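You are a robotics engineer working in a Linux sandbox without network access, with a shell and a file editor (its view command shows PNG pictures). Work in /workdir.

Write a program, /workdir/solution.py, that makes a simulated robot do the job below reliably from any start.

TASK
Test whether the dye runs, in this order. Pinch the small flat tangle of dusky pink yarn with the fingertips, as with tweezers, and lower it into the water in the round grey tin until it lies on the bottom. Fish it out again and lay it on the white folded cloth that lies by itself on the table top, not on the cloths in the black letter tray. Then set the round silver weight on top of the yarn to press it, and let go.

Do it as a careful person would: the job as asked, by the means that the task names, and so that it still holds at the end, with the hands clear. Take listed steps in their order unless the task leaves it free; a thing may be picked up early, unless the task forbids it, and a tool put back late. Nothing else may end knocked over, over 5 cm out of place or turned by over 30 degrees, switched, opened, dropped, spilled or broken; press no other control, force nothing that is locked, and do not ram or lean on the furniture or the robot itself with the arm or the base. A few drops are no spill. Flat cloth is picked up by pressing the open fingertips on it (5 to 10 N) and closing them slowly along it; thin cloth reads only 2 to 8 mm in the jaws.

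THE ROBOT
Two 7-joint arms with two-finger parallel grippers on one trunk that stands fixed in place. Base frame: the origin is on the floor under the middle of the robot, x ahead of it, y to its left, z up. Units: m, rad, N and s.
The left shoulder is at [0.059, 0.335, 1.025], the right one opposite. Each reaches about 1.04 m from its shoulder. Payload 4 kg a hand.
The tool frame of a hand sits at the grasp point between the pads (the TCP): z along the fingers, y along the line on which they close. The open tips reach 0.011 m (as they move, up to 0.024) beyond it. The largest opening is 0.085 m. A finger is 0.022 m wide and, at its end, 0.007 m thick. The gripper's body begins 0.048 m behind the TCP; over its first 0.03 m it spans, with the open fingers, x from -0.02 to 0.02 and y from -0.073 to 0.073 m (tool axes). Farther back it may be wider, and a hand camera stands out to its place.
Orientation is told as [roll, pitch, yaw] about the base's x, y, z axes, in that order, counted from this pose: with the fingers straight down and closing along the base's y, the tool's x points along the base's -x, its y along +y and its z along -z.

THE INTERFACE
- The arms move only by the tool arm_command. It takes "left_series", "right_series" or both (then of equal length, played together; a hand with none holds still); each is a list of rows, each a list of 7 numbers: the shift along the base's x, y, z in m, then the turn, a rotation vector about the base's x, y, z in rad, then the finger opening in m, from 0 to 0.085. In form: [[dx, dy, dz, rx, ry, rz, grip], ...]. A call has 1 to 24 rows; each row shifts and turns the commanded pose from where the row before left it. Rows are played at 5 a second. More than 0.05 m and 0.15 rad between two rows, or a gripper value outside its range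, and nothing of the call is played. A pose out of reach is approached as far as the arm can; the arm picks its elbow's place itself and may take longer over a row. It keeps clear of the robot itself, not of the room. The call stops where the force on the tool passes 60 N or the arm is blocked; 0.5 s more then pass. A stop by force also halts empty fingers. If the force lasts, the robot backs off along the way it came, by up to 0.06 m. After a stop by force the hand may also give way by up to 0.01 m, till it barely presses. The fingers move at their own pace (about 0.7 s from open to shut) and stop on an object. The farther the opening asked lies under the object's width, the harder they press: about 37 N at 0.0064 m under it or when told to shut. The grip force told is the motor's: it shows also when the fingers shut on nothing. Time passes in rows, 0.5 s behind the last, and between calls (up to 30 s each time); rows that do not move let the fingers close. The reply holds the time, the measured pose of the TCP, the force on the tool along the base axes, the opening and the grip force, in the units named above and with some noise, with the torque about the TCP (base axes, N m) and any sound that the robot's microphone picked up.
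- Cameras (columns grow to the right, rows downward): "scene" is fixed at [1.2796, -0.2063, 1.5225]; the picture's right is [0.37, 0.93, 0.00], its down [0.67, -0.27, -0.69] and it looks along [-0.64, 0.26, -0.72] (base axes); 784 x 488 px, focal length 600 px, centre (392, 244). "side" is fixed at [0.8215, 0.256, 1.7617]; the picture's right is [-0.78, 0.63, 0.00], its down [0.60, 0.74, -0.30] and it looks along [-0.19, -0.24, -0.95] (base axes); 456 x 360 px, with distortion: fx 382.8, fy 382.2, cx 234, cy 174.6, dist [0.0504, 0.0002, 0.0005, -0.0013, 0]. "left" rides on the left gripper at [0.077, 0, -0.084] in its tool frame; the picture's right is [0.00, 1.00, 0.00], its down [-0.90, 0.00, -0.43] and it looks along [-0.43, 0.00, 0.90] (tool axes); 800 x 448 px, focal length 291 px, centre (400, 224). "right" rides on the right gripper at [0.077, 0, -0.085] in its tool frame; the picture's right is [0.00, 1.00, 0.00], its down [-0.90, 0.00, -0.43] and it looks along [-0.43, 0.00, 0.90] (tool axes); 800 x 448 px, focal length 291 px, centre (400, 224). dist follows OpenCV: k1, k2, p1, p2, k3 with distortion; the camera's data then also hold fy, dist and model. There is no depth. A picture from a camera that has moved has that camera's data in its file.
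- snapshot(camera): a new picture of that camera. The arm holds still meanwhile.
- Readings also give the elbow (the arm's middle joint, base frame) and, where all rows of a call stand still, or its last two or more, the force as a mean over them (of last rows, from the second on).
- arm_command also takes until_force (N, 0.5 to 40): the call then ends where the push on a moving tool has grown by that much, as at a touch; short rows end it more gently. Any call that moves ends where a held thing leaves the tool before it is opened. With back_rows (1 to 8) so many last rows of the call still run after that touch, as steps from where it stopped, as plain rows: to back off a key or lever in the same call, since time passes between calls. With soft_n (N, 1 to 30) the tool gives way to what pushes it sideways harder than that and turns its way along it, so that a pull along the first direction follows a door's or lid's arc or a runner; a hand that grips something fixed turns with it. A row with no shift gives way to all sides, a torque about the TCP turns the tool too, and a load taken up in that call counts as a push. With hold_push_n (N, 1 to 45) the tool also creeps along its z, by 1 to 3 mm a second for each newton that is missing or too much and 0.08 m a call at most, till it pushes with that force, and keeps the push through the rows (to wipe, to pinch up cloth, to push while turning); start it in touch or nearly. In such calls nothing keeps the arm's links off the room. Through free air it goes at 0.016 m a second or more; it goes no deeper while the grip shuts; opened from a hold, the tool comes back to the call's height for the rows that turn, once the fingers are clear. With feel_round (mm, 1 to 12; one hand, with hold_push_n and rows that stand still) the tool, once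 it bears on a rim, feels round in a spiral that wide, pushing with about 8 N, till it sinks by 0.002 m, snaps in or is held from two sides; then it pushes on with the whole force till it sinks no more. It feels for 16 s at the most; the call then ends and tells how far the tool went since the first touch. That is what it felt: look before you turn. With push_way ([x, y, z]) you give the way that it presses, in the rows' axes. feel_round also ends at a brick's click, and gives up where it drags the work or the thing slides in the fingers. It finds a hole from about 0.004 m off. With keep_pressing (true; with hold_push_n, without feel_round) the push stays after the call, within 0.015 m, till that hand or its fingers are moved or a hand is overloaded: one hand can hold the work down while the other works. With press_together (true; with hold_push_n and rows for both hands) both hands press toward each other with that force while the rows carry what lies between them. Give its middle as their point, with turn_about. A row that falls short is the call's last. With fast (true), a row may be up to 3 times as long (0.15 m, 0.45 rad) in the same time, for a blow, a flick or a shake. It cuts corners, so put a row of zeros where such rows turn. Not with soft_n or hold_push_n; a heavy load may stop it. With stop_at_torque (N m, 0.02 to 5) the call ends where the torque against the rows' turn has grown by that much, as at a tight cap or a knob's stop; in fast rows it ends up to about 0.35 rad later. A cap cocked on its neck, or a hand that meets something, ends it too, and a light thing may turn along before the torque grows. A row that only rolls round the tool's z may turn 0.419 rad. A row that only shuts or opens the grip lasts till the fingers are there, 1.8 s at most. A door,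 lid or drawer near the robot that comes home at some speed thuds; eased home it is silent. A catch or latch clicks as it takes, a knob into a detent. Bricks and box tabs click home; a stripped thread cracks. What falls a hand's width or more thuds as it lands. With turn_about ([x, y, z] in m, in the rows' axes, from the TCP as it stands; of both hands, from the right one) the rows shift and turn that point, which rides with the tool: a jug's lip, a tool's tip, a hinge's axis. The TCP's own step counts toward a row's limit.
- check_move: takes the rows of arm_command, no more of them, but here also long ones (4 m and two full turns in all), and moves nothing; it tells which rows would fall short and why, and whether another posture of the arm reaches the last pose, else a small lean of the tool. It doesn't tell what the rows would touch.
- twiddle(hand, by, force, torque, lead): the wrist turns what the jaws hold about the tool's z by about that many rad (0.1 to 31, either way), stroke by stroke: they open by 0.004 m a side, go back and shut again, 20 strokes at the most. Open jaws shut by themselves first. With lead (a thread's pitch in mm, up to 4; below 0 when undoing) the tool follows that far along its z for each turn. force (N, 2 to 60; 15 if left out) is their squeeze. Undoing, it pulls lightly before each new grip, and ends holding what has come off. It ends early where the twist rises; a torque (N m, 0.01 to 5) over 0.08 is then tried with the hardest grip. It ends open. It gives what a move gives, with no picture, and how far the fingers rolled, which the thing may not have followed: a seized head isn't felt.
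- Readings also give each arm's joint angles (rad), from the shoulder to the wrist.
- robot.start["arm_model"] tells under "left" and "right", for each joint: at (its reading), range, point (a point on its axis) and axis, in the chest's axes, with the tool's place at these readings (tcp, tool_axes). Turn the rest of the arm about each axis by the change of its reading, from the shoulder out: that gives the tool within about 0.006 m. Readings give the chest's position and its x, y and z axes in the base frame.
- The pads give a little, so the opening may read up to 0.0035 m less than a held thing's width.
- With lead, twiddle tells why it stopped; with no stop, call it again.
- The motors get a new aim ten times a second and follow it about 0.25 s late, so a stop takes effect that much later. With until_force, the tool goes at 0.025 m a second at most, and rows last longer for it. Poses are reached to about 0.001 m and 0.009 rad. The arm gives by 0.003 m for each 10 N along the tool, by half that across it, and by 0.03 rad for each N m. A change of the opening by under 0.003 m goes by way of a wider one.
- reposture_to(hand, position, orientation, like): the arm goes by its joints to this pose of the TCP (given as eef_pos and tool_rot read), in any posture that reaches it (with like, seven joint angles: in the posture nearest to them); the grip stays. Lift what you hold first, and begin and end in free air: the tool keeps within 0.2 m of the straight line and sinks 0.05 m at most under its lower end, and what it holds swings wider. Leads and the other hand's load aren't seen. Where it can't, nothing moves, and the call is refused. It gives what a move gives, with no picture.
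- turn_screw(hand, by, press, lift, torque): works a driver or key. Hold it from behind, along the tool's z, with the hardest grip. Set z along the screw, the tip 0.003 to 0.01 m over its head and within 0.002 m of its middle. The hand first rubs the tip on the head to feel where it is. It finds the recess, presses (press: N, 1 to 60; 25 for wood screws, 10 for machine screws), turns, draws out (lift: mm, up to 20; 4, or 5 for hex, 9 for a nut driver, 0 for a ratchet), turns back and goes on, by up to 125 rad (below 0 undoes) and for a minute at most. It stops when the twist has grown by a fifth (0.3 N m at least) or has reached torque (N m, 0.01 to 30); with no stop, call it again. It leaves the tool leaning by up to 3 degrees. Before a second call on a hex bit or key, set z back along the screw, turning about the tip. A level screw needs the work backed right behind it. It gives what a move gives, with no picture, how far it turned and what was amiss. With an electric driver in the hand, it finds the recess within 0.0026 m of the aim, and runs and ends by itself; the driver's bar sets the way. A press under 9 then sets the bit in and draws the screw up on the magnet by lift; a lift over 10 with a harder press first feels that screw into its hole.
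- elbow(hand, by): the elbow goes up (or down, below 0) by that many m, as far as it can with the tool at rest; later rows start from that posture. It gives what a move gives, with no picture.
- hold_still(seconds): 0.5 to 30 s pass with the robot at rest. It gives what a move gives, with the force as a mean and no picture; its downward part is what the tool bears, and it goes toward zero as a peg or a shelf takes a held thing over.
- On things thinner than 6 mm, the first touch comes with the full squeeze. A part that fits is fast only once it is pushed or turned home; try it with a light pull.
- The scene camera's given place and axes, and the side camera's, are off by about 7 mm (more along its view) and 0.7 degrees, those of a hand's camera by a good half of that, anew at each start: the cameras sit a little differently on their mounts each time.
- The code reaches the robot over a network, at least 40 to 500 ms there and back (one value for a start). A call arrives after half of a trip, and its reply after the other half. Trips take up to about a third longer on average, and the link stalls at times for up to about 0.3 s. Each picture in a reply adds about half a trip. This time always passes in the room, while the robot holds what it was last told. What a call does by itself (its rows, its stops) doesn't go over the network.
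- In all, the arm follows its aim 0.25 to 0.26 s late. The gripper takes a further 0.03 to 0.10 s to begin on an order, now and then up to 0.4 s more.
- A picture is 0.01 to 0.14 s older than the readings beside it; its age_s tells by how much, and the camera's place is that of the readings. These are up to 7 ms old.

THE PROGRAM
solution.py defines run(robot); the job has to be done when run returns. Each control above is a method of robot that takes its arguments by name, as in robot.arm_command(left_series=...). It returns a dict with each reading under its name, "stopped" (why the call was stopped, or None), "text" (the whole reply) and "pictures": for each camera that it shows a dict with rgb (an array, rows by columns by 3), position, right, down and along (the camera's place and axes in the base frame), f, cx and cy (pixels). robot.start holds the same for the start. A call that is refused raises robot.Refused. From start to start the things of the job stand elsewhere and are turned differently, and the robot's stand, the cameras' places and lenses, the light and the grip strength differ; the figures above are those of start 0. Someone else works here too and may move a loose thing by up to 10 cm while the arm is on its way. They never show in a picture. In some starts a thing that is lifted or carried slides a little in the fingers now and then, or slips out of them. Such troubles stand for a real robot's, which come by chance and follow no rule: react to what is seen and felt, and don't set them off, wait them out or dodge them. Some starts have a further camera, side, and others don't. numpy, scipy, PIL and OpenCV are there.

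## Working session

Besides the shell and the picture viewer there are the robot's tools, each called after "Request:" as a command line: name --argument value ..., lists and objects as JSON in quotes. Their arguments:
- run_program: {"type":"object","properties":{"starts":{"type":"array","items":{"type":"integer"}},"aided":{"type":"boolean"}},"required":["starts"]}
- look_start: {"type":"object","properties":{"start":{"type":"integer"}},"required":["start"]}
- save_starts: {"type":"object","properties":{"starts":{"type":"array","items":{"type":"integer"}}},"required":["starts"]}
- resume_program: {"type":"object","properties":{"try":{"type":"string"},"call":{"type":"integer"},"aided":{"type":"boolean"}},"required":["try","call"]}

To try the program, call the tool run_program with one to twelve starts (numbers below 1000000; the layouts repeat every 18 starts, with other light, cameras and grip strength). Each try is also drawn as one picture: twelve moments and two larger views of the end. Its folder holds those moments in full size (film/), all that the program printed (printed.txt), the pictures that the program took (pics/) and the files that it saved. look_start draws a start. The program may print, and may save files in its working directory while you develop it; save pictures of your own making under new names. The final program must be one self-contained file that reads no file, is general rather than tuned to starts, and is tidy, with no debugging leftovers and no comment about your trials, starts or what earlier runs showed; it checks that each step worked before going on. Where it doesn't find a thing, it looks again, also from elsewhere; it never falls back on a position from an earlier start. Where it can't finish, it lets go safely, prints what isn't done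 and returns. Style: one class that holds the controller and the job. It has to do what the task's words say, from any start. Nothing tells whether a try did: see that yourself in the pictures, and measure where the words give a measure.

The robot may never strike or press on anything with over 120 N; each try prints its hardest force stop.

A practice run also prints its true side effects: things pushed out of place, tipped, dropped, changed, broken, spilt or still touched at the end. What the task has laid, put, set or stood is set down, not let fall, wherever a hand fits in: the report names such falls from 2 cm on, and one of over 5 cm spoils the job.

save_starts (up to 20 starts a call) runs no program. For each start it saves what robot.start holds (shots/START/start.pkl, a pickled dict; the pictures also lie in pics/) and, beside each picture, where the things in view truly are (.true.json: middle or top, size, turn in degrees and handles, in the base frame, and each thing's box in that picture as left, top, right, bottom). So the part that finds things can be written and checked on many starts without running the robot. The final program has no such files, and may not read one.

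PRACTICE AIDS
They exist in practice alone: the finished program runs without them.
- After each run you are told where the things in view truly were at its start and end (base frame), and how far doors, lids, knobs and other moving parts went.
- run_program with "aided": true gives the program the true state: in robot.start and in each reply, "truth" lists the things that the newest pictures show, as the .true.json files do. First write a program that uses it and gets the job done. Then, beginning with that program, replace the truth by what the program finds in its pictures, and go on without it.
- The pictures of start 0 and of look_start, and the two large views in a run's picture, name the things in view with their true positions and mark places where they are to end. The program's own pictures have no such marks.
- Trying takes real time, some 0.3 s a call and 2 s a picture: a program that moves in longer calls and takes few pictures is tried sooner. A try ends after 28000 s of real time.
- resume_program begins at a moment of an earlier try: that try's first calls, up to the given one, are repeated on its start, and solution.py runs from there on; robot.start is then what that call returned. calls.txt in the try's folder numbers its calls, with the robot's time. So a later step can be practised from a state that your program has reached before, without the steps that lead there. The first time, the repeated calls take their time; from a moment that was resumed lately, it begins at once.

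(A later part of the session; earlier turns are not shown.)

View /workdir/view/m.png

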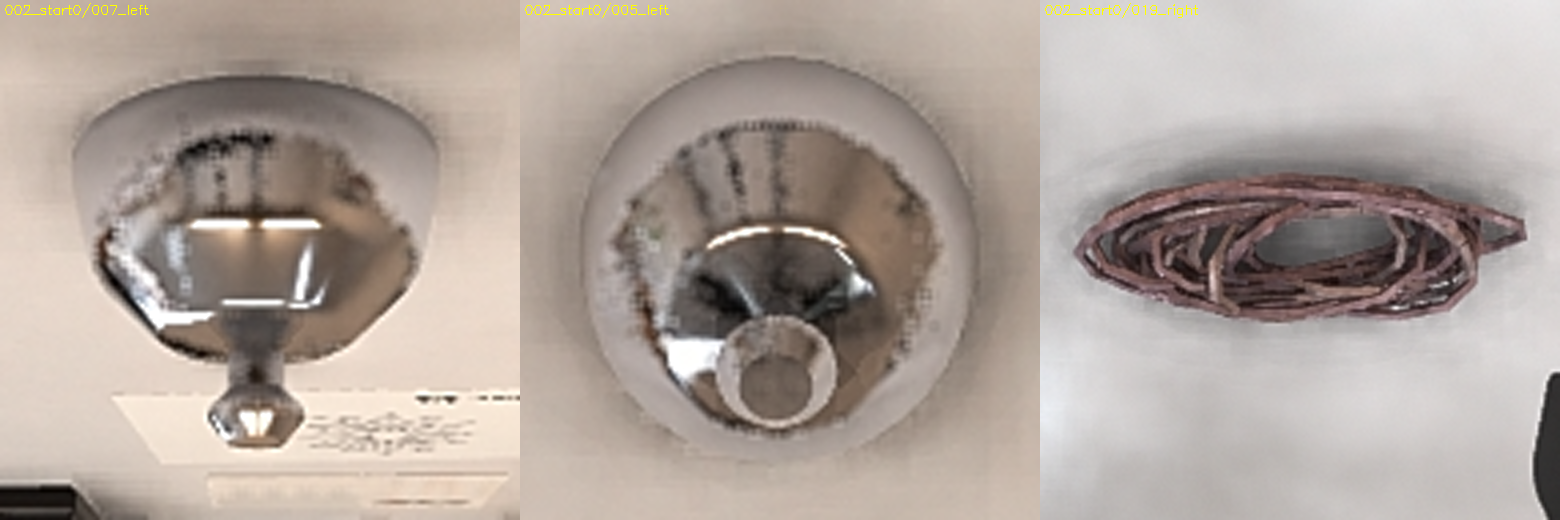

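```bash
cd /workdir; cat > dev/explore2.py <<'E'
import numpy as np, pickle
from scipy.spatial.transform import Rotation as Rot
R0=np.diag([-1.,1,-1]); TABLE=.74
def axes(a):
    h,p,r=a
    return (Rot.from_euler('z',h)*Rot.from_euler('y',-p)*Rot.from_euler('x',r)).as_matrix()@np.diag([1.,-1,-1])
def tip(w): return .011+np.sqrt(.0571**2-(w/2-.005)**2)-.043
def wrap(a,per=2*np.pi): return (a+per/2)%per-per/2
SH={'left':np.array([.059,.335,1.025]),'right':np.array([.058,-.335,1.025])}
class J:
    def __init__(s,robot):
        s.r=robot; s.st=robot.start; s.grip={'left':.085,'right':.085}; s.log=[]; s.head={'left':-np.pi,'right':np.pi}
        s.T={t['name']:t for t in robot.start['truth']}
    def pos(s,h): return np.array(s.st[h+'_eef_pos'])
    def R(s,h): return Rot.from_euler('xyz',s.st[h+'_tool_rot']).as_matrix()@R0
    def att(s,h):
        y,p,r=Rot.from_matrix(s.R(h)@np.diag([1.,-1,-1])).as_euler('ZYX')
        s.head[h]+=wrap(y-s.head[h]); return np.array([s.head[h],-p,r])
    def cmd(s,h,rows,**k):
        s.st=s.r.arm_command(**{h+'_series':[list(map(float,r)) for r in rows]},**k)
        ex={k:v for k,v in s.st.items() if not any(k.endswith(e) for e in ('pos','rot','force','torque','width','angles','elbow')) and k not in('text','truth','time','stopped','pictures','chest position','chest axes')}
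        print(h[0],k,'t',s.st['time'],s.st[h+'_eef_pos'],'F',s.st[h+'_wrist_force'],'w',s.st[h+'_width'],s.st[h+'_grip_force'],'q',np.round(s.st[h+'_joint angles'],1)[[3,5,6]],s.st['stopped'],ex or '')
        return s.st
    def move(s,h,p,a=None,step=.04,grip=None,**k):
        if grip is not None: s.grip[h]=grip
        a0=s.att(h); a=a0 if a is None else np.array(a); p0=s.pos(h); p=np.array(p)
        n=int(max(1,np.ceil(np.linalg.norm(p-p0)/step),np.ceil(np.abs(a-a0).sum()/.14)))
        u=np.ones(n) if k else np.array([.35,.7]+[1]*(n-1)+[.6,.25,.1])
        u=np.r_[0,np.cumsum(u)/u.sum()]
        rows=[[*((p-p0)*(u[i+1]-u[i])),*Rot.from_matrix(axes(a0+(a-a0)*u[i+1])@axes(a0+(a-a0)*u[i]).T).as_rotvec(),s.grip[h]] for i in range(len(u)-1)]
        s.head[h]=a[0]
        for i in range(0,len(rows),24):
            s.cmd(h,rows[i:i+24],**k)
            if s.st['stopped']: break
        if not k: print('   err',np.round((s.pos(h)-p)*1000,1),np.round(s.att(h)-a,3))
    def g(s,h,w):
        s.grip[h]=w; s.cmd(h,[[0]*6+[w]])
    def snap(s,c,name):
        r=s.r.snapshot(camera=c); s.log.append((name,c,r,dict(s.st))); s.T.update({t['name']:t for t in r['truth']})
        print('  snap',name,[(t['name'][:4],t['centre'],t['yaw'],t['tilt']) for t in r['truth'] if t['name'] in('yarn tangle','pattern weight')]); return r
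    def need(s,h,p,head):
        for th in np.radians(np.arange(10,60,1.)):
            if np.linalg.norm(p-.33*axes([head,th,0])[:,2]-SH[h])<.722: return th
        return None
def run(robot):
    j=J(robot); C=lambda n:np.array(j.T[n]['centre']); up=np.array([0,0,1.])
    rad=lambda h,p:np.arctan2(*(p-SH[h])[1::-1])
    j.move('right',[.52,-.2,1.04],[0,.6,0]); j.snap('right','survey')
    j.move('left',[.52,.28,1.04],[0,.6,0]); j.snap('left','survey')
    y=C('yarn tangle'); t=C('striped tin'); c=C('folded cotton'); h='right'
    head=rad(h,y)+wrap(np.radians(j.T['yarn tangle']['yaw']+90)-rad(h,y),np.pi)
    a=[head,j.need(h,y,head),0]; print('att',a); R=axes(a)
    g=np.array([y[0],y[1],TABLE+.005])-R[:,2]*.019
    j.move(h,g+.08*up,a); j.snap(h,'yarn_hover')
    j.move(h,g+.015*up,grip=.056); j.snap(h,'yarn_low')
    j.move(h,g-.02*up,step=.003,until_force=3)
    print('touch low corner',j.pos(h)[2]+R[2,2]*tip(.056)-.011*abs(R[2,0]))
    j.move(h,j.pos(h)+.005*up); j.g(h,.04); j.g(h,.03); j.g(h,.02); j.g(h,0); j.snap(h,'yarn_grip')
    z=j.pos(h)[2]
    j.move(h,j.pos(h)+.09*up,step=.02); j.snap(h,'yarn_up')
    a=[rad(h,t),a[1],0]; R=axes(a); g=np.array([t[0],t[1],0])-R[:,2]*.019; g[2]=z
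    j.move(h,g+.09*up,a,step=.025); j.snap(h,'tin_hover')
    j.move(h,g+.02*up,step=.015); j.move(h,g-.01*up,step=.003,until_force=3); print('dz',j.pos(h)[2]-z)
    j.snap(h,'tin_down'); j.g(h,.052); j.snap(h,'tin_open'); j.move(h,g+.09*up,step=.02); j.snap(h,'tin_after')
    y=C('yarn tangle'); a=[a[0],j.need(h,c,rad(h,c)),0]; print('att',a); R=axes(a); g=np.array([y[0],y[1],TABLE+.007])-R[:,2]*.019
    j.move(h,g+.09*up,a); j.snap(h,'tin_hover2'); j.move(h,g+.015*up,step=.015); j.move(h,g-.02*up,step=.003,until_force=3)
    print('touch low corner',j.pos(h)[2]+R[2,2]*tip(.052)-.011*abs(R[2,0]))
    j.move(h,j.pos(h)+.004*up); j.g(h,0); z=j.pos(h)[2]
    j.move(h,j.pos(h)+.09*up,step=.015); j.snap(h,'wet_up')
    a=[rad(h,c),a[1],0]; R=axes(a); g=np.array([c[0],c[1],0])-R[:,2]*.019; g[2]=z+.009
    j.move(h,g+.08*up,a,step=.025); j.snap(h,'cloth_hover')
    j.move(h,g+.015*up,step=.015); j.move(h,g-.02*up,step=.003,until_force=3); print('dz',j.pos(h)[2]-z)
    j.g(h,.056); j.move(h,g+.08*up,step=.02); j.snap(h,'cloth_after')
    j.move(h,[.52,-.25,1.0],[0,.6,0]); h='left'
    w=C('pattern weight'); y=C('yarn tangle'); top=j.T['yarn tangle']['foot_top_z'][1]
    th=max(j.need(h,w,rad(h,w)),j.need(h,y,rad(h,y))); a=[rad(h,w),th,0]; R=axes(a); print('att',a)
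    g=np.array([w[0],w[1],TABLE+.046])-R[:,2]*.014
    j.move(h,g+.08*up,a); j.snap(h,'w_hover'); j.move(h,g+.01*up,grip=.05,step=.02); j.move(h,g,step=.003,until_force=3); j.snap(h,'w_low')
    j.g(h,0); j.snap(h,'w_grip'); j.move(h,g+.04*up,step=.01); j.st=robot.hold_still(seconds=1); print(j.st['left_wrist_force'],j.st['left_wrist_torque']); j.snap(h,'w_up')
    a=[rad(h,y),th,0]; R=axes(a); g=np.array([y[0],y[1],top+.046])-R[:,2]*.014
    j.move(h,g+.016*up,a,step=.02); j.snap(h,'w_over'); j.move(h,g-.015*up,step=.002,until_force=4); print('dz',j.pos(h)[2]-g[2])
    j.st=robot.hold_still(seconds=1); print(j.st['left_wrist_force'])
    j.g(h,.04); j.move(h,g+.08*up,step=.02,grip=.085); j.snap(h,'end'); j.snap('right','end')
    pickle.dump(j.log,open('log.pkl','wb'))
E
cp dev/explore2.py solution.py
```

```text
(no output)
```

Request:
run_program --starts '[5]' --aided true

```text
start 5: the program ran to its end; ended at 104 s after 63 calls; force stops 0; side effects: none; picture: runs/003_start5/film.png
truly, at the start (base frame, m): yarn tangle middle [0.768, -0.062, 0.746], turned -44.0 degrees; striped tin middle [0.685, -0.235, 0.767], turned 30.0 degrees; folded cotton middle [0.683, 0.107, 0.745], turned 179.0 degrees; pattern weight middle [0.775, 0.532, 0.766], turned 162.0 degrees
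truly, at the end (base frame, m): yarn tangle middle [0.683, 0.106, 0.757], turned -55.0 degrees; striped tin middle [0.685, -0.235, 0.767], turned 30.0 degrees; folded cotton middle [0.683, 0.107, 0.745], turned 179.0 degrees; pattern weight middle [0.682, 0.106, 0.79], turned 126.0 degrees; mailing box middle [0.915, -0.01, 0.758], turned -86.0 degrees; small mailing box middle [0.935, -0.022, 0.793], turned -87.0 degrees; pin pot middle [0.72, -0.45, 0.752], turned -90.0 degrees; copy key middle [1.07, 0.19, 0.88], slid to -0.0 (shut 0.0, open 0.002); pattern sheet middle [0.94, 0.365, 0.74], its own corners [[0.883, 0.435, 0.74], [0.893, 0.287, 0.74], [0.998, 0.295, 0.74], [0.987, 0.442, 0.74]], 100% lying open; copier power key middle [1.07, 0.225, 0.88], slid to -0.0 (shut 0.0, open 0.002); calico piece middle [0.928, -0.326, 0.854], its own corners [[0.861, -0.2, 0.816], [0.86, -0.437, 0.806], [1.019, -0.444, 0.856], [1.026, -0.21, 0.86]], 78% lying open
truly, parts that move: copy key slides from 0 (shut) to 2 (open) mm: -0 at the start, -0 to -0 on the way, -0 at the end; copier power key slides from 0 (shut) to 2 (open) mm: -0 at the start, -0 to -0 on the way, -0 at the end
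r [-0.3 -0.1  0.4] [ 0.    -0.001  0.   ]
l {'until_force': 3} t 82.3 [0.7729, 0.5313, 0.7991] F [-0.2, 0.1, -0.2] w 0.0505 0.1 q [ 0.7  1.1 -0.1] None {"left joints allow a turn about the tool's z of": [3.316, -3.316]}
  snap w_low [('yarn', [0.683, 0.106, 0.757], -55.0, 0), ('patt', [0.775, 0.532, 0.766], 162.0, 0)]
l {} t 83.8 [0.7732, 0.5313, 0.8003] F [-1.2, -0.1, 2.6] w 0.0158 26.9 q [ 0.7  1.1 -0.1] None {"left joints allow a turn about the tool's z of": [3.316, -3.316]}
  snap w_grip [('yarn', [0.683, 0.106, 0.757], -55.0, 0), ('patt', [0.775, 0.532, 0.766], 162.0, 0)]
l {} t 86.3 [0.7732, 0.5307, 0.8374] F [-0.5, -0.1, -2.5] w 0.0158 26.8 q [ 0.7  1.2 -0.1] None {"left joints allow a turn about the tool's z of": [3.316, -3.142]}
   err [ 0.5 -0.7 -2.4] [0. 0. 0.]
[0.5, -0.3, -2.9] [-0.03, 0.06, 0.0]
  snap w_up [('yarn', [0.683, 0.106, 0.757], -55.0, 0), ('patt', [0.775, 0.531, 0.803], 162.0, 0)]
l {} t 93.8 [0.6829, 0.1141, 0.8405] F [0.3, 0.0, -2.8] w 0.0158 26.6 q [ 1.2  0.9 -0.2] None {"left joints allow a turn about the tool's z of": [3.665, -3.491]}
l {} t 94.9 [0.6818, 0.1079, 0.8408] F [-0.5, -0.3, -3.7] w 0.0158 26.9 q [ 1.1  0.9 -0.2] None {"left joints allow a turn about the tool's z of": [3.665, -3.491]}
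   err [1.1 1.1 1. ] [ 0.008 -0.001 -0.004]
  snap w_over [('yarn', [0.683, 0.106, 0.757], -55.0, 0), ('patt', [0.684, 0.107, 0.806], 127.0, 0)]
l {'until_force': 4} t 98.3 [0.6801, 0.1072, 0.8244] F [-0.4, 0.7, -2.6] w 0.0158 27.0 q [ 1.2  0.9 -0.2] stopped in row 12 (left hand): the force on the tool changed by as much as was asked; the commanded pose now lies on the row's line, as far along as the tool got {"left joints allow a turn about the tool's z of": [3.665, -3.491], 'stopped in row 12 (left hand)': "the force on the tool changed by as much as was asked; the commanded pose now lies on the row's line, as far along as the tool got"}
dz 0.000612691457829051
[-0.1, 0.9, -2.6]
l {} t 101.2 [0.6801, 0.1071, 0.8248] F [0.5, 0.0, 0.1] w 0.0401 0.1 q [ 1.2  0.9 -0.2] None {"left joints allow a turn about the tool's z of": [3.665, -3.491]}
l {} t 103.5 [0.6811, 0.1074, 0.9034] F [0.0, -0.2, -0.1] w 0.0854 0.0 q [ 1.1  1.1 -0.1] None {"left joints allow a turn about the tool's z of": [3.491, -3.491]}
   err [ 0.4  0.6 -0.4] [ 0.    -0.002  0.   ]
  snap end [('yarn', [0.683, 0.106, 0.757], -55.0, 0), ('patt', [0.682, 0.106, 0.79], 126.0, 0)]
  snap end [('yarn', [0.683, 0.106, 0.757], -55.0, 0), ('patt', [0.682, 0.106, 0.79], 126.0, 0)]
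```

```bash
cd /workdir/runs; cut -c1-260 $(ls -d * | tail -1)/printed.txt | sed 's/ None $//'
```

```text
r {} t 5.5 [0.5047, -0.1898, 1.0463] F [0.3, -0.1, -0.3] w 0.0852 0.0 q [1.9 0.7 0.5] None {"right joints allow a turn about the tool's z of": [3.491, -2.618]}
r {} t 7.7 [0.5199, -0.1989, 1.0394] F [1.4, -0.3, 0.1] w 0.0852 0.2 q [ 2.   0.6 -0.8] None {"right joints allow a turn about the tool's z of": [2.443, -3.84]}
   err [-0.1  1.1 -0.6] [ 0.002  0.002 -0.002]
  snap survey [('yarn', [0.768, -0.062, 0.746], -44.0, 0), ('patt', [0.775, 0.532, 0.766], 162.0, 0)]
l {} t 13.4 [0.5147, 0.2708, 1.0368] F [-0.7, 0.0, 0.3] w 0.0853 0.0 q [1.9 0.7 0.8] None {"left joints allow a turn about the tool's z of": [3.665, -3.84]}
l {} t 15.6 [0.5188, 0.28, 1.0401] F [-0.3, -0.1, -0.8] w 0.0853 0.1 q [ 2.   0.5 -0.4] None {"left joints allow a turn about the tool's z of": [3.491, -2.618]}
   err [-1.2  0.   0.1] [-0.002  0.001  0.005]
  snap survey [('yarn', [0.768, -0.062, 0.746], -44.0, 0), ('patt', [0.775, 0.532, 0.766], 162.0, 0)]
att [np.float64(0.8028514559173916), np.float64(0.17453292519943295), 0]
r {} t 19.1 [0.7661, -0.0637, 0.8449] F [0.3, 0.3, -0.4] w 0.0852 0.1 q [0.4 1.3 0.4] None {"right joints allow a turn about the tool's z of": [3.665, -2.618]}
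   err [0.4 0.7 1.2] [-0.009  0.001  0.   ]
  snap yarn_hover [('yarn', [0.768, -0.062, 0.746], -44.0, 0), ('patt', [0.775, 0.532, 0.766], 162.0, 0)]
r {} t 21.2 [0.7657, -0.0658, 0.7761] F [1.0, 0.3, -0.8] w 0.0562 0.1 q [0.6 1.2 0.4] None {"right joints allow a turn about the tool's z of": [3.665, -2.793]}
   err [-0.  -1.4 -2.6] [ 0.    -0.001  0.002]
  snap yarn_low [('yarn', [0.768, -0.062, 0.746], -44.0, 0), ('patt', [0.775, 0.532, 0.766], 162.0, 0)]
r {'until_force': 3} t 23.6 [0.7656, -0.0647, 0.7614] F [-0.2, -0.5, 1.0] w 0.0563 0.2 q [0.6 1.2 0.4] stopped in row 8 (right hand): the force on the tool changed by as much as was asked; the commanded pose now lies on the row's line, as far along as the tool
touch low corner 0.7395348157769328
r {} t 25.3 [0.7667, -0.0648, 0.7665] F [0.1, -0.1, -0.1] w 0.056 0.0 q [0.5 1.2 0.4] None {"right joints allow a turn about the tool's z of": [3.665, -2.793]}
   err [ 1.1 -0.1  0.1] [ 0.    -0.     0.002]
r {} t 26.4 [0.7667, -0.0639, 0.7669] F [0.5, -0.4, 0.2] w 0.04 0.1 q [0.5 1.2 0.4] None {"right joints allow a turn about the tool's z of": [3.665, -2.793]}
r {} t 27.4 [0.7667, -0.064, 0.7669] F [-0.4, -0.9, -0.7] w 0.03 2.9 q [0.5 1.2 0.4] None {"right joints allow a turn about the tool's z of": [3.665, -2.793]}
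r {} t 29.2 [0.767, -0.064, 0.7673] F [0.9, 1.2, 1.6] w 0.0234 13.6 q [0.5 1.2 0.4] None {"right joints allow a turn about the tool's z of": [3.665, -2.793]}
r {} t 30.1 [0.7665, -0.0649, 0.7672] F [-0.2, -0.1, 0.4] w 0.0222 22.0 q [0.5 1.2 0.4] None {"right joints allow a turn about the tool's z of": [3.665, -2.793]}
  snap yarn_grip [('yarn', [0.768, -0.064, 0.747], -44.0, 0), ('patt', [0.775, 0.532, 0.766], 162.0, 0)]
r {} t 33.0 [0.7644, -0.0626, 0.8579] F [-0.2, -0.5, 0.2] w 0.0222 20.9 q [0.4 1.4 0.4] None {"right joints allow a turn about the tool's z of": [3.665, -2.618]}
   err [-2.1  2.3  0.7] [ 0.     0.    -0.001]
  snap yarn_up [('yarn', [0.766, -0.061, 0.837], -44.0, 0), ('patt', [0.775, 0.532, 0.766], 162.0, 0)]
r {} t 36.3 [0.6817, -0.2374, 0.8552] F [0.1, -1.1, -0.4] w 0.0222 21.8 q [ 1.3  0.9 -0. ] None {"right joints allow a turn about the tool's z of": [3.665, -3.665]}
   err [-0.  -1.9 -2. ] [-0.005 -0.006  0.003]
  snap tin_hover [('yarn', [0.684, -0.237, 0.835], -81.0, 0), ('patt', [0.775, 0.532, 0.766], 162.0, 0)]
r {} t 39.0 [0.6837, -0.2351, 0.7869] F [0.1, 0.4, 0.7] w 0.0222 22.0 q [ 1.3  0.7 -0. ] None {"right joints allow a turn about the tool's z of": [3.665, -3.665]}
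   err [ 2.   0.4 -0.3] [ 0.002  0.004 -0.005]
r {'until_force': 3} t 41.1 [0.6819, -0.2343, 0.7712] F [-0.4, 0.7, -0.1] w 0.0222 21.8 q [ 1.3  0.7 -0.1] stopped in row 8 (right hand): the force on the tool changed by as much as was asked; the commanded pose now lies on the row's line, as far along as the 
dz 0.0040000000000000036
  snap tin_down [('yarn', [0.684, -0.234, 0.751], -81.0, 0), ('patt', [0.775, 0.532, 0.766], 162.0, 0)]
r {} t 42.6 [0.6821, -0.2343, 0.7712] F [-0.4, 0.2, 0.1] w 0.0517 0.0 q [ 1.3  0.7 -0.1] None {"right joints allow a turn about the tool's z of": [3.665, -3.665]}
  snap tin_open [('yarn', [0.685, -0.234, 0.76], -81.0, 0), ('patt', [0.775, 0.532, 0.766], 162.0, 0)]
r {} t 45.3 [0.6817, -0.2353, 0.8569] F [-0.5, -1.1, 0.1] w 0.0517 0.1 q [ 1.3  0.9 -0. ] None {"right joints allow a turn about the tool's z of": [3.665, -3.665]}
   err [-0.   0.2 -0.3] [0. 0. 0.]
  snap tin_after [('yarn', [0.685, -0.234, 0.76], -81.0, 0), ('patt', [0.775, 0.532, 0.766], 162.0, 0)]
att [np.float64(0.15815759504241764), np.float64(0.17453292519943295), 0]
r {} t 47.2 [0.6816, -0.2352, 0.8553] F [0.9, 0.5, -0.2] w 0.0517 0.0 q [ 1.3  0.9 -0. ] None {"right joints allow a turn about the tool's z of": [3.665, -3.665]}
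   err [-0.1 -0.7 -0.4] [-0.003  0.    -0.002]
  snap tin_hover2 [('yarn', [0.685, -0.234, 0.76], -81.0, 0), ('patt', [0.775, 0.532, 0.766], 162.0, 0)]
r {} t 49.9 [0.682, -0.2343, 0.7822] F [-0.4, -0.4, 0.7] w 0.0517 0.1 q [ 1.3  0.7 -0. ] None {"right joints allow a turn about the tool's z of": [3.665, -3.665]}
   err [0.3 0.2 1.5] [0. 0. 0.]
r {'until_force': 3} t 52.1 [0.6815, -0.2361, 0.7659] F [-0.3, -0.7, -0.2] w 0.0526 0.1 q [ 1.4  0.7 -0. ] stopped in row 8 (right hand): the force on the tool changed by as much as was asked; the commanded pose now lies on the row's line, as far along as the 
touch low corner 0.7432122811185321
r {} t 53.8 [0.6818, -0.2343, 0.7704] F [-0.8, -0.2, -0.1] w 0.0522 0.1 q [ 1.3  0.7 -0. ] None {"right joints allow a turn about the tool's z of": [3.665, -3.665]}
   err [0.3 1.8 0.5] [ 0.     0.002 -0.002]
r {} t 55.0 [0.6821, -0.2352, 0.7705] F [0.5, 0.4, -0.1] w 0.0228 27.1 q [ 1.3  0.7 -0. ] None {"right joints allow a turn about the tool's z of": [3.665, -3.665]}
r {} t 57.7 [0.6816, -0.2355, 0.86] F [-0.9, -0.4, -0.8] w 0.0228 26.7 q [ 1.3  0.9 -0. ] None {"right joints allow a turn about the tool's z of": [3.665, -3.665]}
   err [-0.5 -0.3 -0.5] [0. 0. 0.]
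  snap wet_up [('yarn', [0.684, -0.235, 0.848], -81.0, 1), ('patt', [0.775, 0.532, 0.766], 162.0, 0)]
r {} t 62.2 [0.68, 0.1059, 0.8616] F [0.6, -0.7, -1.2] w 0.0228 27.1 q [ 0.4  1.3 -0. ] None {"right joints allow a turn about the tool's z of": [3.142, -3.142]}
   err [-0.3  0.8  2.1] [ 0.001  0.001 -0.002]
  snap cloth_hover [('yarn', [0.682, 0.108, 0.85], -55.0, 1), ('patt', [0.775, 0.532, 0.766], 162.0, 0)]
r {} t 64.9 [0.6811, 0.1053, 0.7945] F [-0.6, 0.7, -0.3] w 0.0228 26.8 q [ 0.6  1.2 -0. ] None {"right joints allow a turn about the tool's z of": [3.142, -3.142]}
   err [0.8 0.2 0. ] [0. 0. 0.]
r {'until_force': 3} t 67.2 [0.68, 0.1049, 0.7766] F [-1.0, -1.1, 1.2] w 0.0228 27.6 q [ 0.6  1.1 -0. ] stopped in row 8 (right hand): the force on the tool changed by as much as was asked; the commanded pose now lies on the row's line, as far along as the too
dz 0.006099999999999994
r {} t 68.5 [0.68, 0.1049, 0.7766] F [-0.6, -0.2, 0.2] w 0.0565 0.1 q [ 0.6  1.1 -0. ] None {"right joints allow a turn about the tool's z of": [3.142, -3.316]}
r {} t 71.0 [0.6803, 0.1061, 0.8585] F [0.1, 0.5, -0.1] w 0.0565 0.1 q [ 0.4  1.3 -0. ] None {"right joints allow a turn about the tool's z of": [3.142, -3.142]}
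   err [-0.  1. -1.] [0. 0. 0.]
  snap cloth_after [('yarn', [0.683, 0.106, 0.757], -55.0, 0), ('patt', [0.775, 0.532, 0.766], 162.0, 0)]
r {} t 74.9 [0.5209, -0.2495, 1.0012] F [-0.5, 0.2, -0.5] w 0.0565 0.1 q [ 2.1  0.4 -0.5] None {"right joints allow a turn about the tool's z of": [4.014, -3.84]}
   err [0.9 0.5 1.2] [ 0.002 -0.001  0.004]
att [np.float64(0.2684960515258154), np.float64(0.17453292519943295), 0]
l {} t 78.4 [0.7727, 0.532, 0.8805] F [-0.5, 0.1, 0.1] w 0.0853 0.0 q [ 0.6  1.3 -0. ] None {"left joints allow a turn about the tool's z of": [3.316, -3.142]}
   err [0.  0.6 0.7] [-0.001  0.001  0.   ]
  snap w_hover [('yarn', [0.683, 0.106, 0.757], -55.0, 0), ('patt', [0.775, 0.532, 0.766], 162.0, 0)]
l {} t 80.9 [0.7724, 0.5313, 0.8102] F [0.2, 0.1, 0.1] w 0.0505 0.2 q [ 0.7  1.1 -0.1] None {"left joints allow a turn about the tool's z of": [3.316, -3.316]}
   err [-0.3 -0.1  0.4] [ 0.    -0.001  0.   ]
l {'until_force': 3} t 82.3 [0.7729, 0.5313, 0.7991] F [-0.2, 0.1, -0.2] w 0.0505 0.1 q [ 0.7  1.1 -0.1] None {"left joints allow a turn about the tool's z of": [3.316, -3.316]}
  snap w_low [('yarn', [0.683, 0.106, 0.757], -55.0, 0), ('patt', [0.775, 0.532, 0.766], 162.0, 0)]
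l {} t 83.8 [0.7732, 0.5313, 0.8003] F [-1.2, -0.1, 2.6] w 0.0158 26.9 q [ 0.7  1.1 -0.1] None {"left joints allow a turn about the tool's z of": [3.316, -3.316]}
  snap w_grip [('yarn', [0.683, 0.106, 0.757], -55.0, 0), ('patt', [0.775, 0.532, 0.766], 162.0, 0)]
l {} t 86.3 [0.7732, 0.5307, 0.8374] F [-0.5, -0.1, -2.5] w 0.0158 26.8 q [ 0.7  1.2 -0.1] None {"left joints allow a turn about the tool's z of": [3.316, -3.142]}
   err [ 0.5 -0.7 -2.4] [0. 0. 0.]
[0.5, -0.3, -2.9] [-0.03, 0.06, 0.0]
  snap w_up [('yarn', [0.683, 0.106, 0.757], -55.0, 0), ('patt', [0.775, 0.531, 0.803], 162.0, 0)]
l {} t 93.8 [0.6829, 0.1141, 0.8405] F [0.3, 0.0, -2.8] w 0.0158 26.6 q [ 1.2  0.9 -0.2] None {"left joints allow a turn about the tool's z of": [3.665, -3.491]}
l {} t 94.9 [0.6818, 0.1079, 0.8408] F [-0.5, -0.3, -3.7] w 0.0158 26.9 q [ 1.1  0.9 -0.2] None {"left joints allow a turn about the tool's z of": [3.665, -3.491]}
   err [1.1 1.1 1. ] [ 0.008 -0.001 -0.004]
  snap w_over [('yarn', [0.683, 0.106, 0.757], -55.0, 0), ('patt', [0.684, 0.107, 0.806], 127.0, 0)]
l {'until_force': 4} t 98.3 [0.6801, 0.1072, 0.8244] F [-0.4, 0.7, -2.6] w 0.0158 27.0 q [ 1.2  0.9 -0.2] stopped in row 12 (left hand): the force on the tool changed by as much as was asked; the commanded pose now lies on the row's line, as far along as the t
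dz 0.000612691457829051
[-0.1, 0.9, -2.6]
l {} t 101.2 [0.6801, 0.1071, 0.8248] F [0.5, 0.0, 0.1] w 0.0401 0.1 q [ 1.2  0.9 -0.2] None {"left joints allow a turn about the tool's z of": [3.665, -3.491]}
l {} t 103.5 [0.6811, 0.1074, 0.9034] F [0.0, -0.2, -0.1] w 0.0854 0.0 q [ 1.1  1.1 -0.1] None {"left joints allow a turn about the tool's z of": [3.491, -3.491]}
   err [ 0.4  0.6 -0.4] [ 0.    -0.002  0.   ]
  snap end [('yarn', [0.683, 0.106, 0.757], -55.0, 0), ('patt', [0.682, 0.106, 0.79], 126.0, 0)]
  snap end [('yarn', [0.683, 0.106, 0.757], -55.0, 0), ('patt', [0.682, 0.106, 0.79], 126.0, 0)]
```

```bash
cd /workdir; R=runs/003_start5; ls $R/pics/*.png | xargs -n1 basename | tr '\n' ' '; python3 - <<'E'
import pickle,cv2,numpy as np
log=pickle.load(open('/workdir/runs/003_start5/log.pkl','rb'))
want=['survey','yarn_hover','yarn_up','tin_hover','tin_down','tin_after','cloth_hover','cloth_after','w_hover','w_over','end']
ims=[]
for n,c,r,st in log:
    if n in want and len(ims)<12:
        im=cv2.resize(r['pictures'][c]['rgb'],(560,314),interpolation=cv2.INTER_AREA); cv2.putText(im,n+' '+c,(4,16),0,.55,(255,255,0),1); ims.append(im)
cv2.imwrite('/workdir/view/m.png',np.vstack([np.hstack(ims[i:i+3]) for i in range(0,12,3)])[...,::-1])
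E
cat $R/calls.txt | cut -c1-110 | sed -n 18,32p
```

```text
000_left.png 000_right.png 000_scene.png 000_side.png 004_right.png 008_left.png 011_right.png 013_right.png 021_right.png 024_right.png 027_right.png 030_right.png 033_right.png 035_right.png 037_right.png 045_right.png 048_right.png 054_right.png 058_left.png 062_left.png 064_left.png 068_left.png 072_left.png 078_left.png 079_right.png 18 33.0 s arm_command
19 33.1 s snapshot
20 36.3 s arm_command
21 36.4 s snapshot
22 39.0 s arm_command
23 41.1 s arm_command
24 41.3 s snapshot
25 42.6 s arm_command
26 42.8 s snapshot
27 45.3 s arm_command
28 45.5 s snapshot
29 47.2 s arm_command
30 47.4 s snapshot
31 49.9 s arm_command
32 52.1 s arm_command
```

View /workdir/view/m.png

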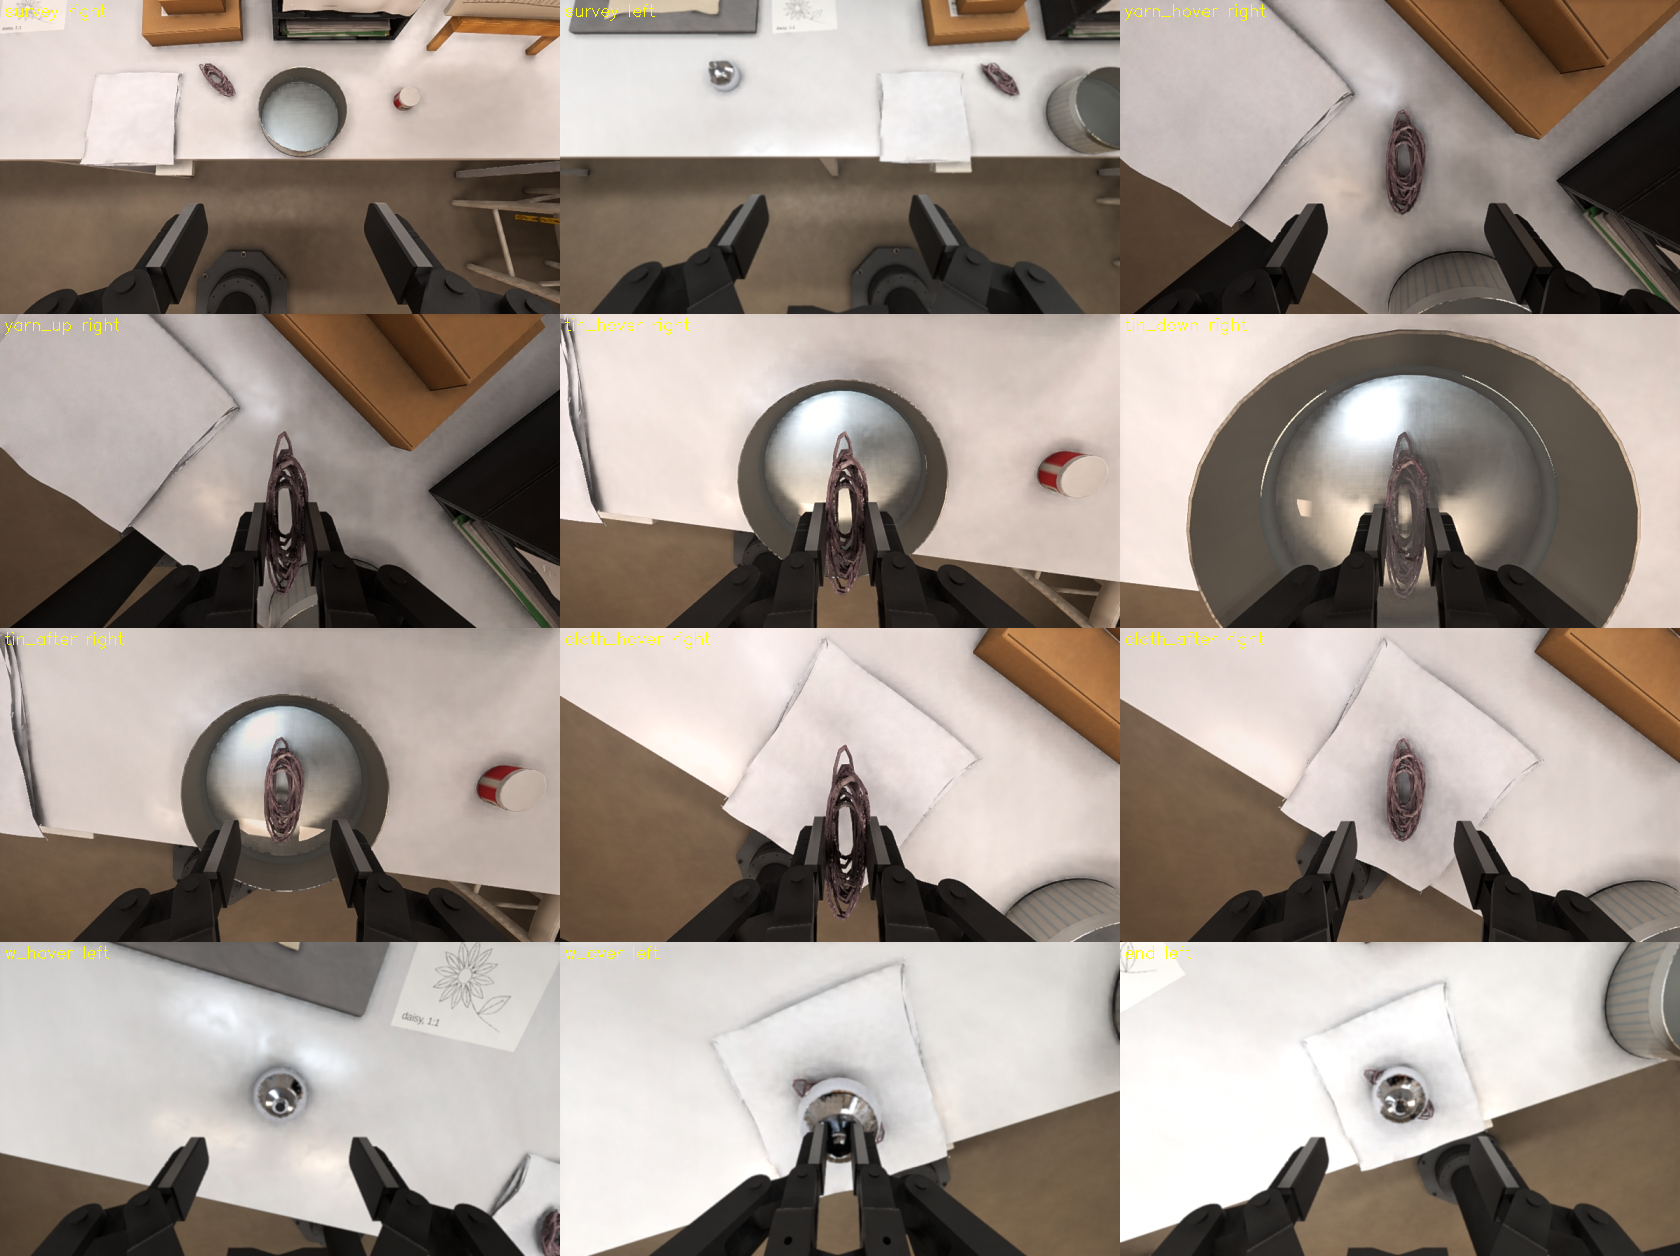

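```bash
cd /workdir; python3 - <<'E'
s=open('dev/explore2.py').read()
base=s[:s.index('def run(robot):')].replace("s.T={t['name']:t for t in robot.start['truth']}","s.T={}").replace(",ex or '')",")").replace("s.st['stopped'])\n        return","bool(s.st['stopped']))\n        return")
open('dev/base.py','w').write(base)
open('solution.py','w').write(base+'''
def run(robot):
    j=J(robot); h='right'; j.st=robot.hold_still(seconds=.5); j.head[h]=0; j.grip[h]=0
    def z(n):
        r=robot.snapshot(camera='right'); print(n,j.st['time'],[(t['centre'],t['yaw'],t['tilt']) for t in r['truth'] if t['name']=='yarn tangle'])
    for hold in (5,20,60):
        for k in range(max(1,hold//20)): j.st=robot.hold_still(seconds=min(hold,20))
        z('held'); j.g(h,.052); z('open')
        for w in (2,10,30):
            j.st=robot.hold_still(seconds=w); z('wait')
        p=j.pos(h); j.move(h,p+[0,0,.01]); j.g(h,0); j.move(h,p-[0,0,.012],step=.003,until_force=3)
''')
E
```

```text
(no output)
```

Request:
resume_program --try "runs/003_start5" --call 23 --aided true

```text
start 5: the program ran to its end; ended at 284 s after 42 calls; force stops 0; side effects: yarn ends is still touched; picture: runs/004_start5/film.png
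truly, at the start (base frame, m): yarn tangle middle [0.768, -0.062, 0.746], turned -44.0 degrees; striped tin middle [0.685, -0.235, 0.767], turned 30.0 degrees; folded cotton middle [0.683, 0.107, 0.745], turned 179.0 degrees; pattern weight middle [0.775, 0.532, 0.766], turned 162.0 degrees
truly, at the end (base frame, m): yarn tangle middle [0.686, -0.234, 0.751], turned -81.0 degrees; striped tin middle [0.685, -0.235, 0.767], turned 30.0 degrees; folded cotton middle [0.683, 0.107, 0.745], turned 179.0 degrees; pattern weight middle [0.775, 0.532, 0.766], turned 162.0 degrees; pin pot middle [0.72, -0.45, 0.752], turned -90.0 degrees; calico piece middle [0.928, -0.326, 0.854], its own corners [[0.861, -0.2, 0.816], [0.86, -0.437, 0.806], [1.019, -0.444, 0.856], [1.026, -0.21, 0.86]], 78% lying open; mailing box middle [0.915, -0.01, 0.758], turned -86.0 degrees; small mailing box middle [0.935, -0.022, 0.793], turned -87.0 degrees; folded calico middle [1.0, -0.313, 0.828], turned -89.0 degrees; green folder middle [1.006, -0.313, 0.762], turned -90.0 degrees; sketch pad middle [1.012, -0.313, 0.773], turned -90.0 degrees; folded calico middle [1.013, -0.313, 0.809], turned -90.0 degrees; folded calico middle [1.008, -0.313, 0.849], turned -91.0 degrees; pattern pad middle [1.02, -0.313, 0.75], turned -90.0 degrees; lower letter tray middle [1.029, -0.313, 0.769], turned -90.0 degrees; upper letter tray middle [1.029, -0.313, 0.827], turned -90.0 degrees
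truly, parts that move: copy key slides from 0 (shut) to 2 (open) mm: -0 at the start, -0 to -0 on the way, -0 at the end
held 47.9 [([0.684, -0.234, 0.751], -81.0, 0)]
r {} t 49.4 [0.6817, -0.2342, 0.771] F [-0.7, -0.6, 0.4] w 0.052 0.0 q [ 1.3  0.7 -0.1] False
open 49.4 [([0.684, -0.234, 0.76], -81.0, 0)]
wait 52.3 [([0.684, -0.234, 0.76], -81.0, 0)]
wait 63.2 [([0.684, -0.234, 0.76], -81.0, 0)]
wait 94.1 [([0.684, -0.234, 0.76], -81.0, 0)]
r {} t 96.0 [0.6822, -0.2347, 0.7815] F [-0.1, -0.4, -0.3] w 0.052 0.0 q [ 1.3  0.7 -0. ] False
   err [ 0.5 -0.6  0.5] [0. 0. 0.]
r {} t 97.2 [0.6822, -0.2347, 0.7814] F [0.5, 0.3, 0.0] w 0.0212 26.7 q [ 1.3  0.7 -0. ] False
r {'until_force': 3} t 99.0 [0.6819, -0.2346, 0.7724] F [0.4, 0.9, 0.0] w 0.0212 26.8 q [ 1.3  0.7 -0.1] True
held 119.6 [([0.684, -0.234, 0.751], -81.0, 0)]
r {} t 121.1 [0.682, -0.2346, 0.7725] F [-0.2, -0.2, 0.1] w 0.0515 0.1 q [ 1.3  0.7 -0.1] False
open 121.1 [([0.684, -0.234, 0.76], -81.0, 0)]
wait 124.0 [([0.684, -0.234, 0.76], -81.0, 0)]
wait 134.9 [([0.684, -0.234, 0.76], -81.0, 0)]
wait 165.8 [([0.684, -0.234, 0.76], -81.0, 0)]
r {} t 167.7 [0.6821, -0.2345, 0.7827] F [0.2, 0.5, 0.5] w 0.0515 0.0 q [ 1.3  0.7 -0. ] False
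   err [0.1 0.1 0.1] [0. 0. 0.]
r {} t 169.0 [0.682, -0.2345, 0.7825] F [-0.4, 0.4, -0.9] w 0.0205 26.7 q [ 1.3  0.7 -0. ] False
r {'until_force': 3} t 170.7 [0.6822, -0.2347, 0.7734] F [0.4, 0.8, -0.2] w 0.0205 26.6 q [ 1.3  0.7 -0. ] True
held 232.6 [([0.684, -0.235, 0.751], -81.0, 0)]
r {} t 234.1 [0.6823, -0.2347, 0.7735] F [0.9, 0.5, -0.2] w 0.0527 0.1 q [ 1.3  0.7 -0. ] False
open 234.1 [([0.685, -0.235, 0.76], -81.0, 0)]
wait 237.0 [([0.685, -0.235, 0.76], -81.0, 0)]
wait 247.9 [([0.685, -0.235, 0.76], -81.0, 0)]
wait 278.8 [([0.685, -0.235, 0.76], -81.0, 0)]
r {} t 280.7 [0.6819, -0.235, 0.7846] F [0.1, -0.1, 0.3] w 0.0527 0.0 q [ 1.3  0.7 -0. ] False
   err [-0.4 -0.3  1.1] [ 0.     0.001 -0.   ]
r {} t 282.0 [0.6818, -0.2351, 0.7846] F [-0.3, 0.0, 0.1] w 0.0203 27.0 q [ 1.3  0.7 -0. ] False
r {'until_force': 3} t 283.7 [0.6827, -0.2342, 0.7756] F [-0.3, -0.9, 0.1] w 0.0203 27.1 q [ 1.3  0.7 -0. ] True
```

```bash
cd /workdir/runs; grep -E "^(held|open|wait)" $(ls -d * | tail -1)/printed.txt
```

```text
held 47.9 [([0.684, -0.234, 0.751], -81.0, 0)]
open 49.4 [([0.684, -0.234, 0.76], -81.0, 0)]
wait 52.3 [([0.684, -0.234, 0.76], -81.0, 0)]
wait 63.2 [([0.684, -0.234, 0.76], -81.0, 0)]
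wait 94.1 [([0.684, -0.234, 0.76], -81.0, 0)]
held 119.6 [([0.684, -0.234, 0.751], -81.0, 0)]
open 121.1 [([0.684, -0.234, 0.76], -81.0, 0)]
wait 124.0 [([0.684, -0.234, 0.76], -81.0, 0)]
wait 134.9 [([0.684, -0.234, 0.76], -81.0, 0)]
wait 165.8 [([0.684, -0.234, 0.76], -81.0, 0)]
held 232.6 [([0.684, -0.235, 0.751], -81.0, 0)]
open 234.1 [([0.685, -0.235, 0.76], -81.0, 0)]
wait 237.0 [([0.685, -0.235, 0.76], -81.0, 0)]
wait 247.9 [([0.685, -0.235, 0.76], -81.0, 0)]
wait 278.8 [([0.685, -0.235, 0.76], -81.0, 0)]
```

```bash
cd /workdir; df -h . | tail -1; cat > dev/fing.py <<'E'
import pickle,numpy as np,cv2
from scipy.spatial.transform import Rotation as Rot
ims=[]
for s,h in [(0,'left'),(5,'left'),(5,'right'),(9,'right'),(12,'left'),(15,'right')]:
    d=pickle.load(open(f'shots/{s}/start.pkl','rb')); p=d['pictures'][h]
    R=Rot.from_euler('xyz',d[h+'_tool_rot']).as_matrix()@np.diag([-1.,1,-1]); P=np.array(d[h+'_eef_pos']); w=d[h+'_width']
    print(s,h,np.round(R.T@(p['position']-P),4),np.round(R.T@p['along'],3),w)
    im=cv2.resize(p['rgb'][245:375,470:600],None,fx=4,fy=4,interpolation=cv2.INTER_CUBIC)
    im=(255*(im/255.)**.6).astype(np.uint8)
    for x,y,z in [(.011,w/2,.011),(-.011,w/2,.011),(.011,w/2+.007,.011),(-.011,w/2,-.0265),(.011,w/2+.007,-.0265)]:
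        q=P+R@[x,y,z]-p['position']; u=p['cx']+p['f']*q@p['right']/(q@p['along']); v=p['cy']+p['f']*q@p['down']/(q@p['along'])
        cv2.circle(im,(int((u-470)*4),int((v-245)*4)),3,(255,0,0),-1)
    ims.append(im)
cv2.imwrite('view/m.png',cv2.resize(np.vstack([np.hstack(ims[:3]),np.hstack(ims[3:])]),None,fx=.75,fy=.75)[...,::-1])
E
python3 dev/fing.py
```

```text
/dev/vda        252G  1.5G   80G   2% /
0 left [ 0.0769 -0.0003 -0.0837] [-0.43  -0.001  0.903] 0.0853
5 left [ 0.0768  0.0003 -0.084 ] [-0.432 -0.001  0.902] 0.0853
5 right [ 0.0772 -0.0002 -0.0846] [-0.432 -0.001  0.902] 0.0852
9 right [ 0.0762  0.     -0.0842] [-0.432  0.001  0.902] 0.0852
12 left [ 0.0768  0.0002 -0.0842] [-0.429  0.001  0.903] 0.0852
15 right [ 0.0764  0.0003 -0.0844] [-0.431 -0.     0.902] 0.0852
```

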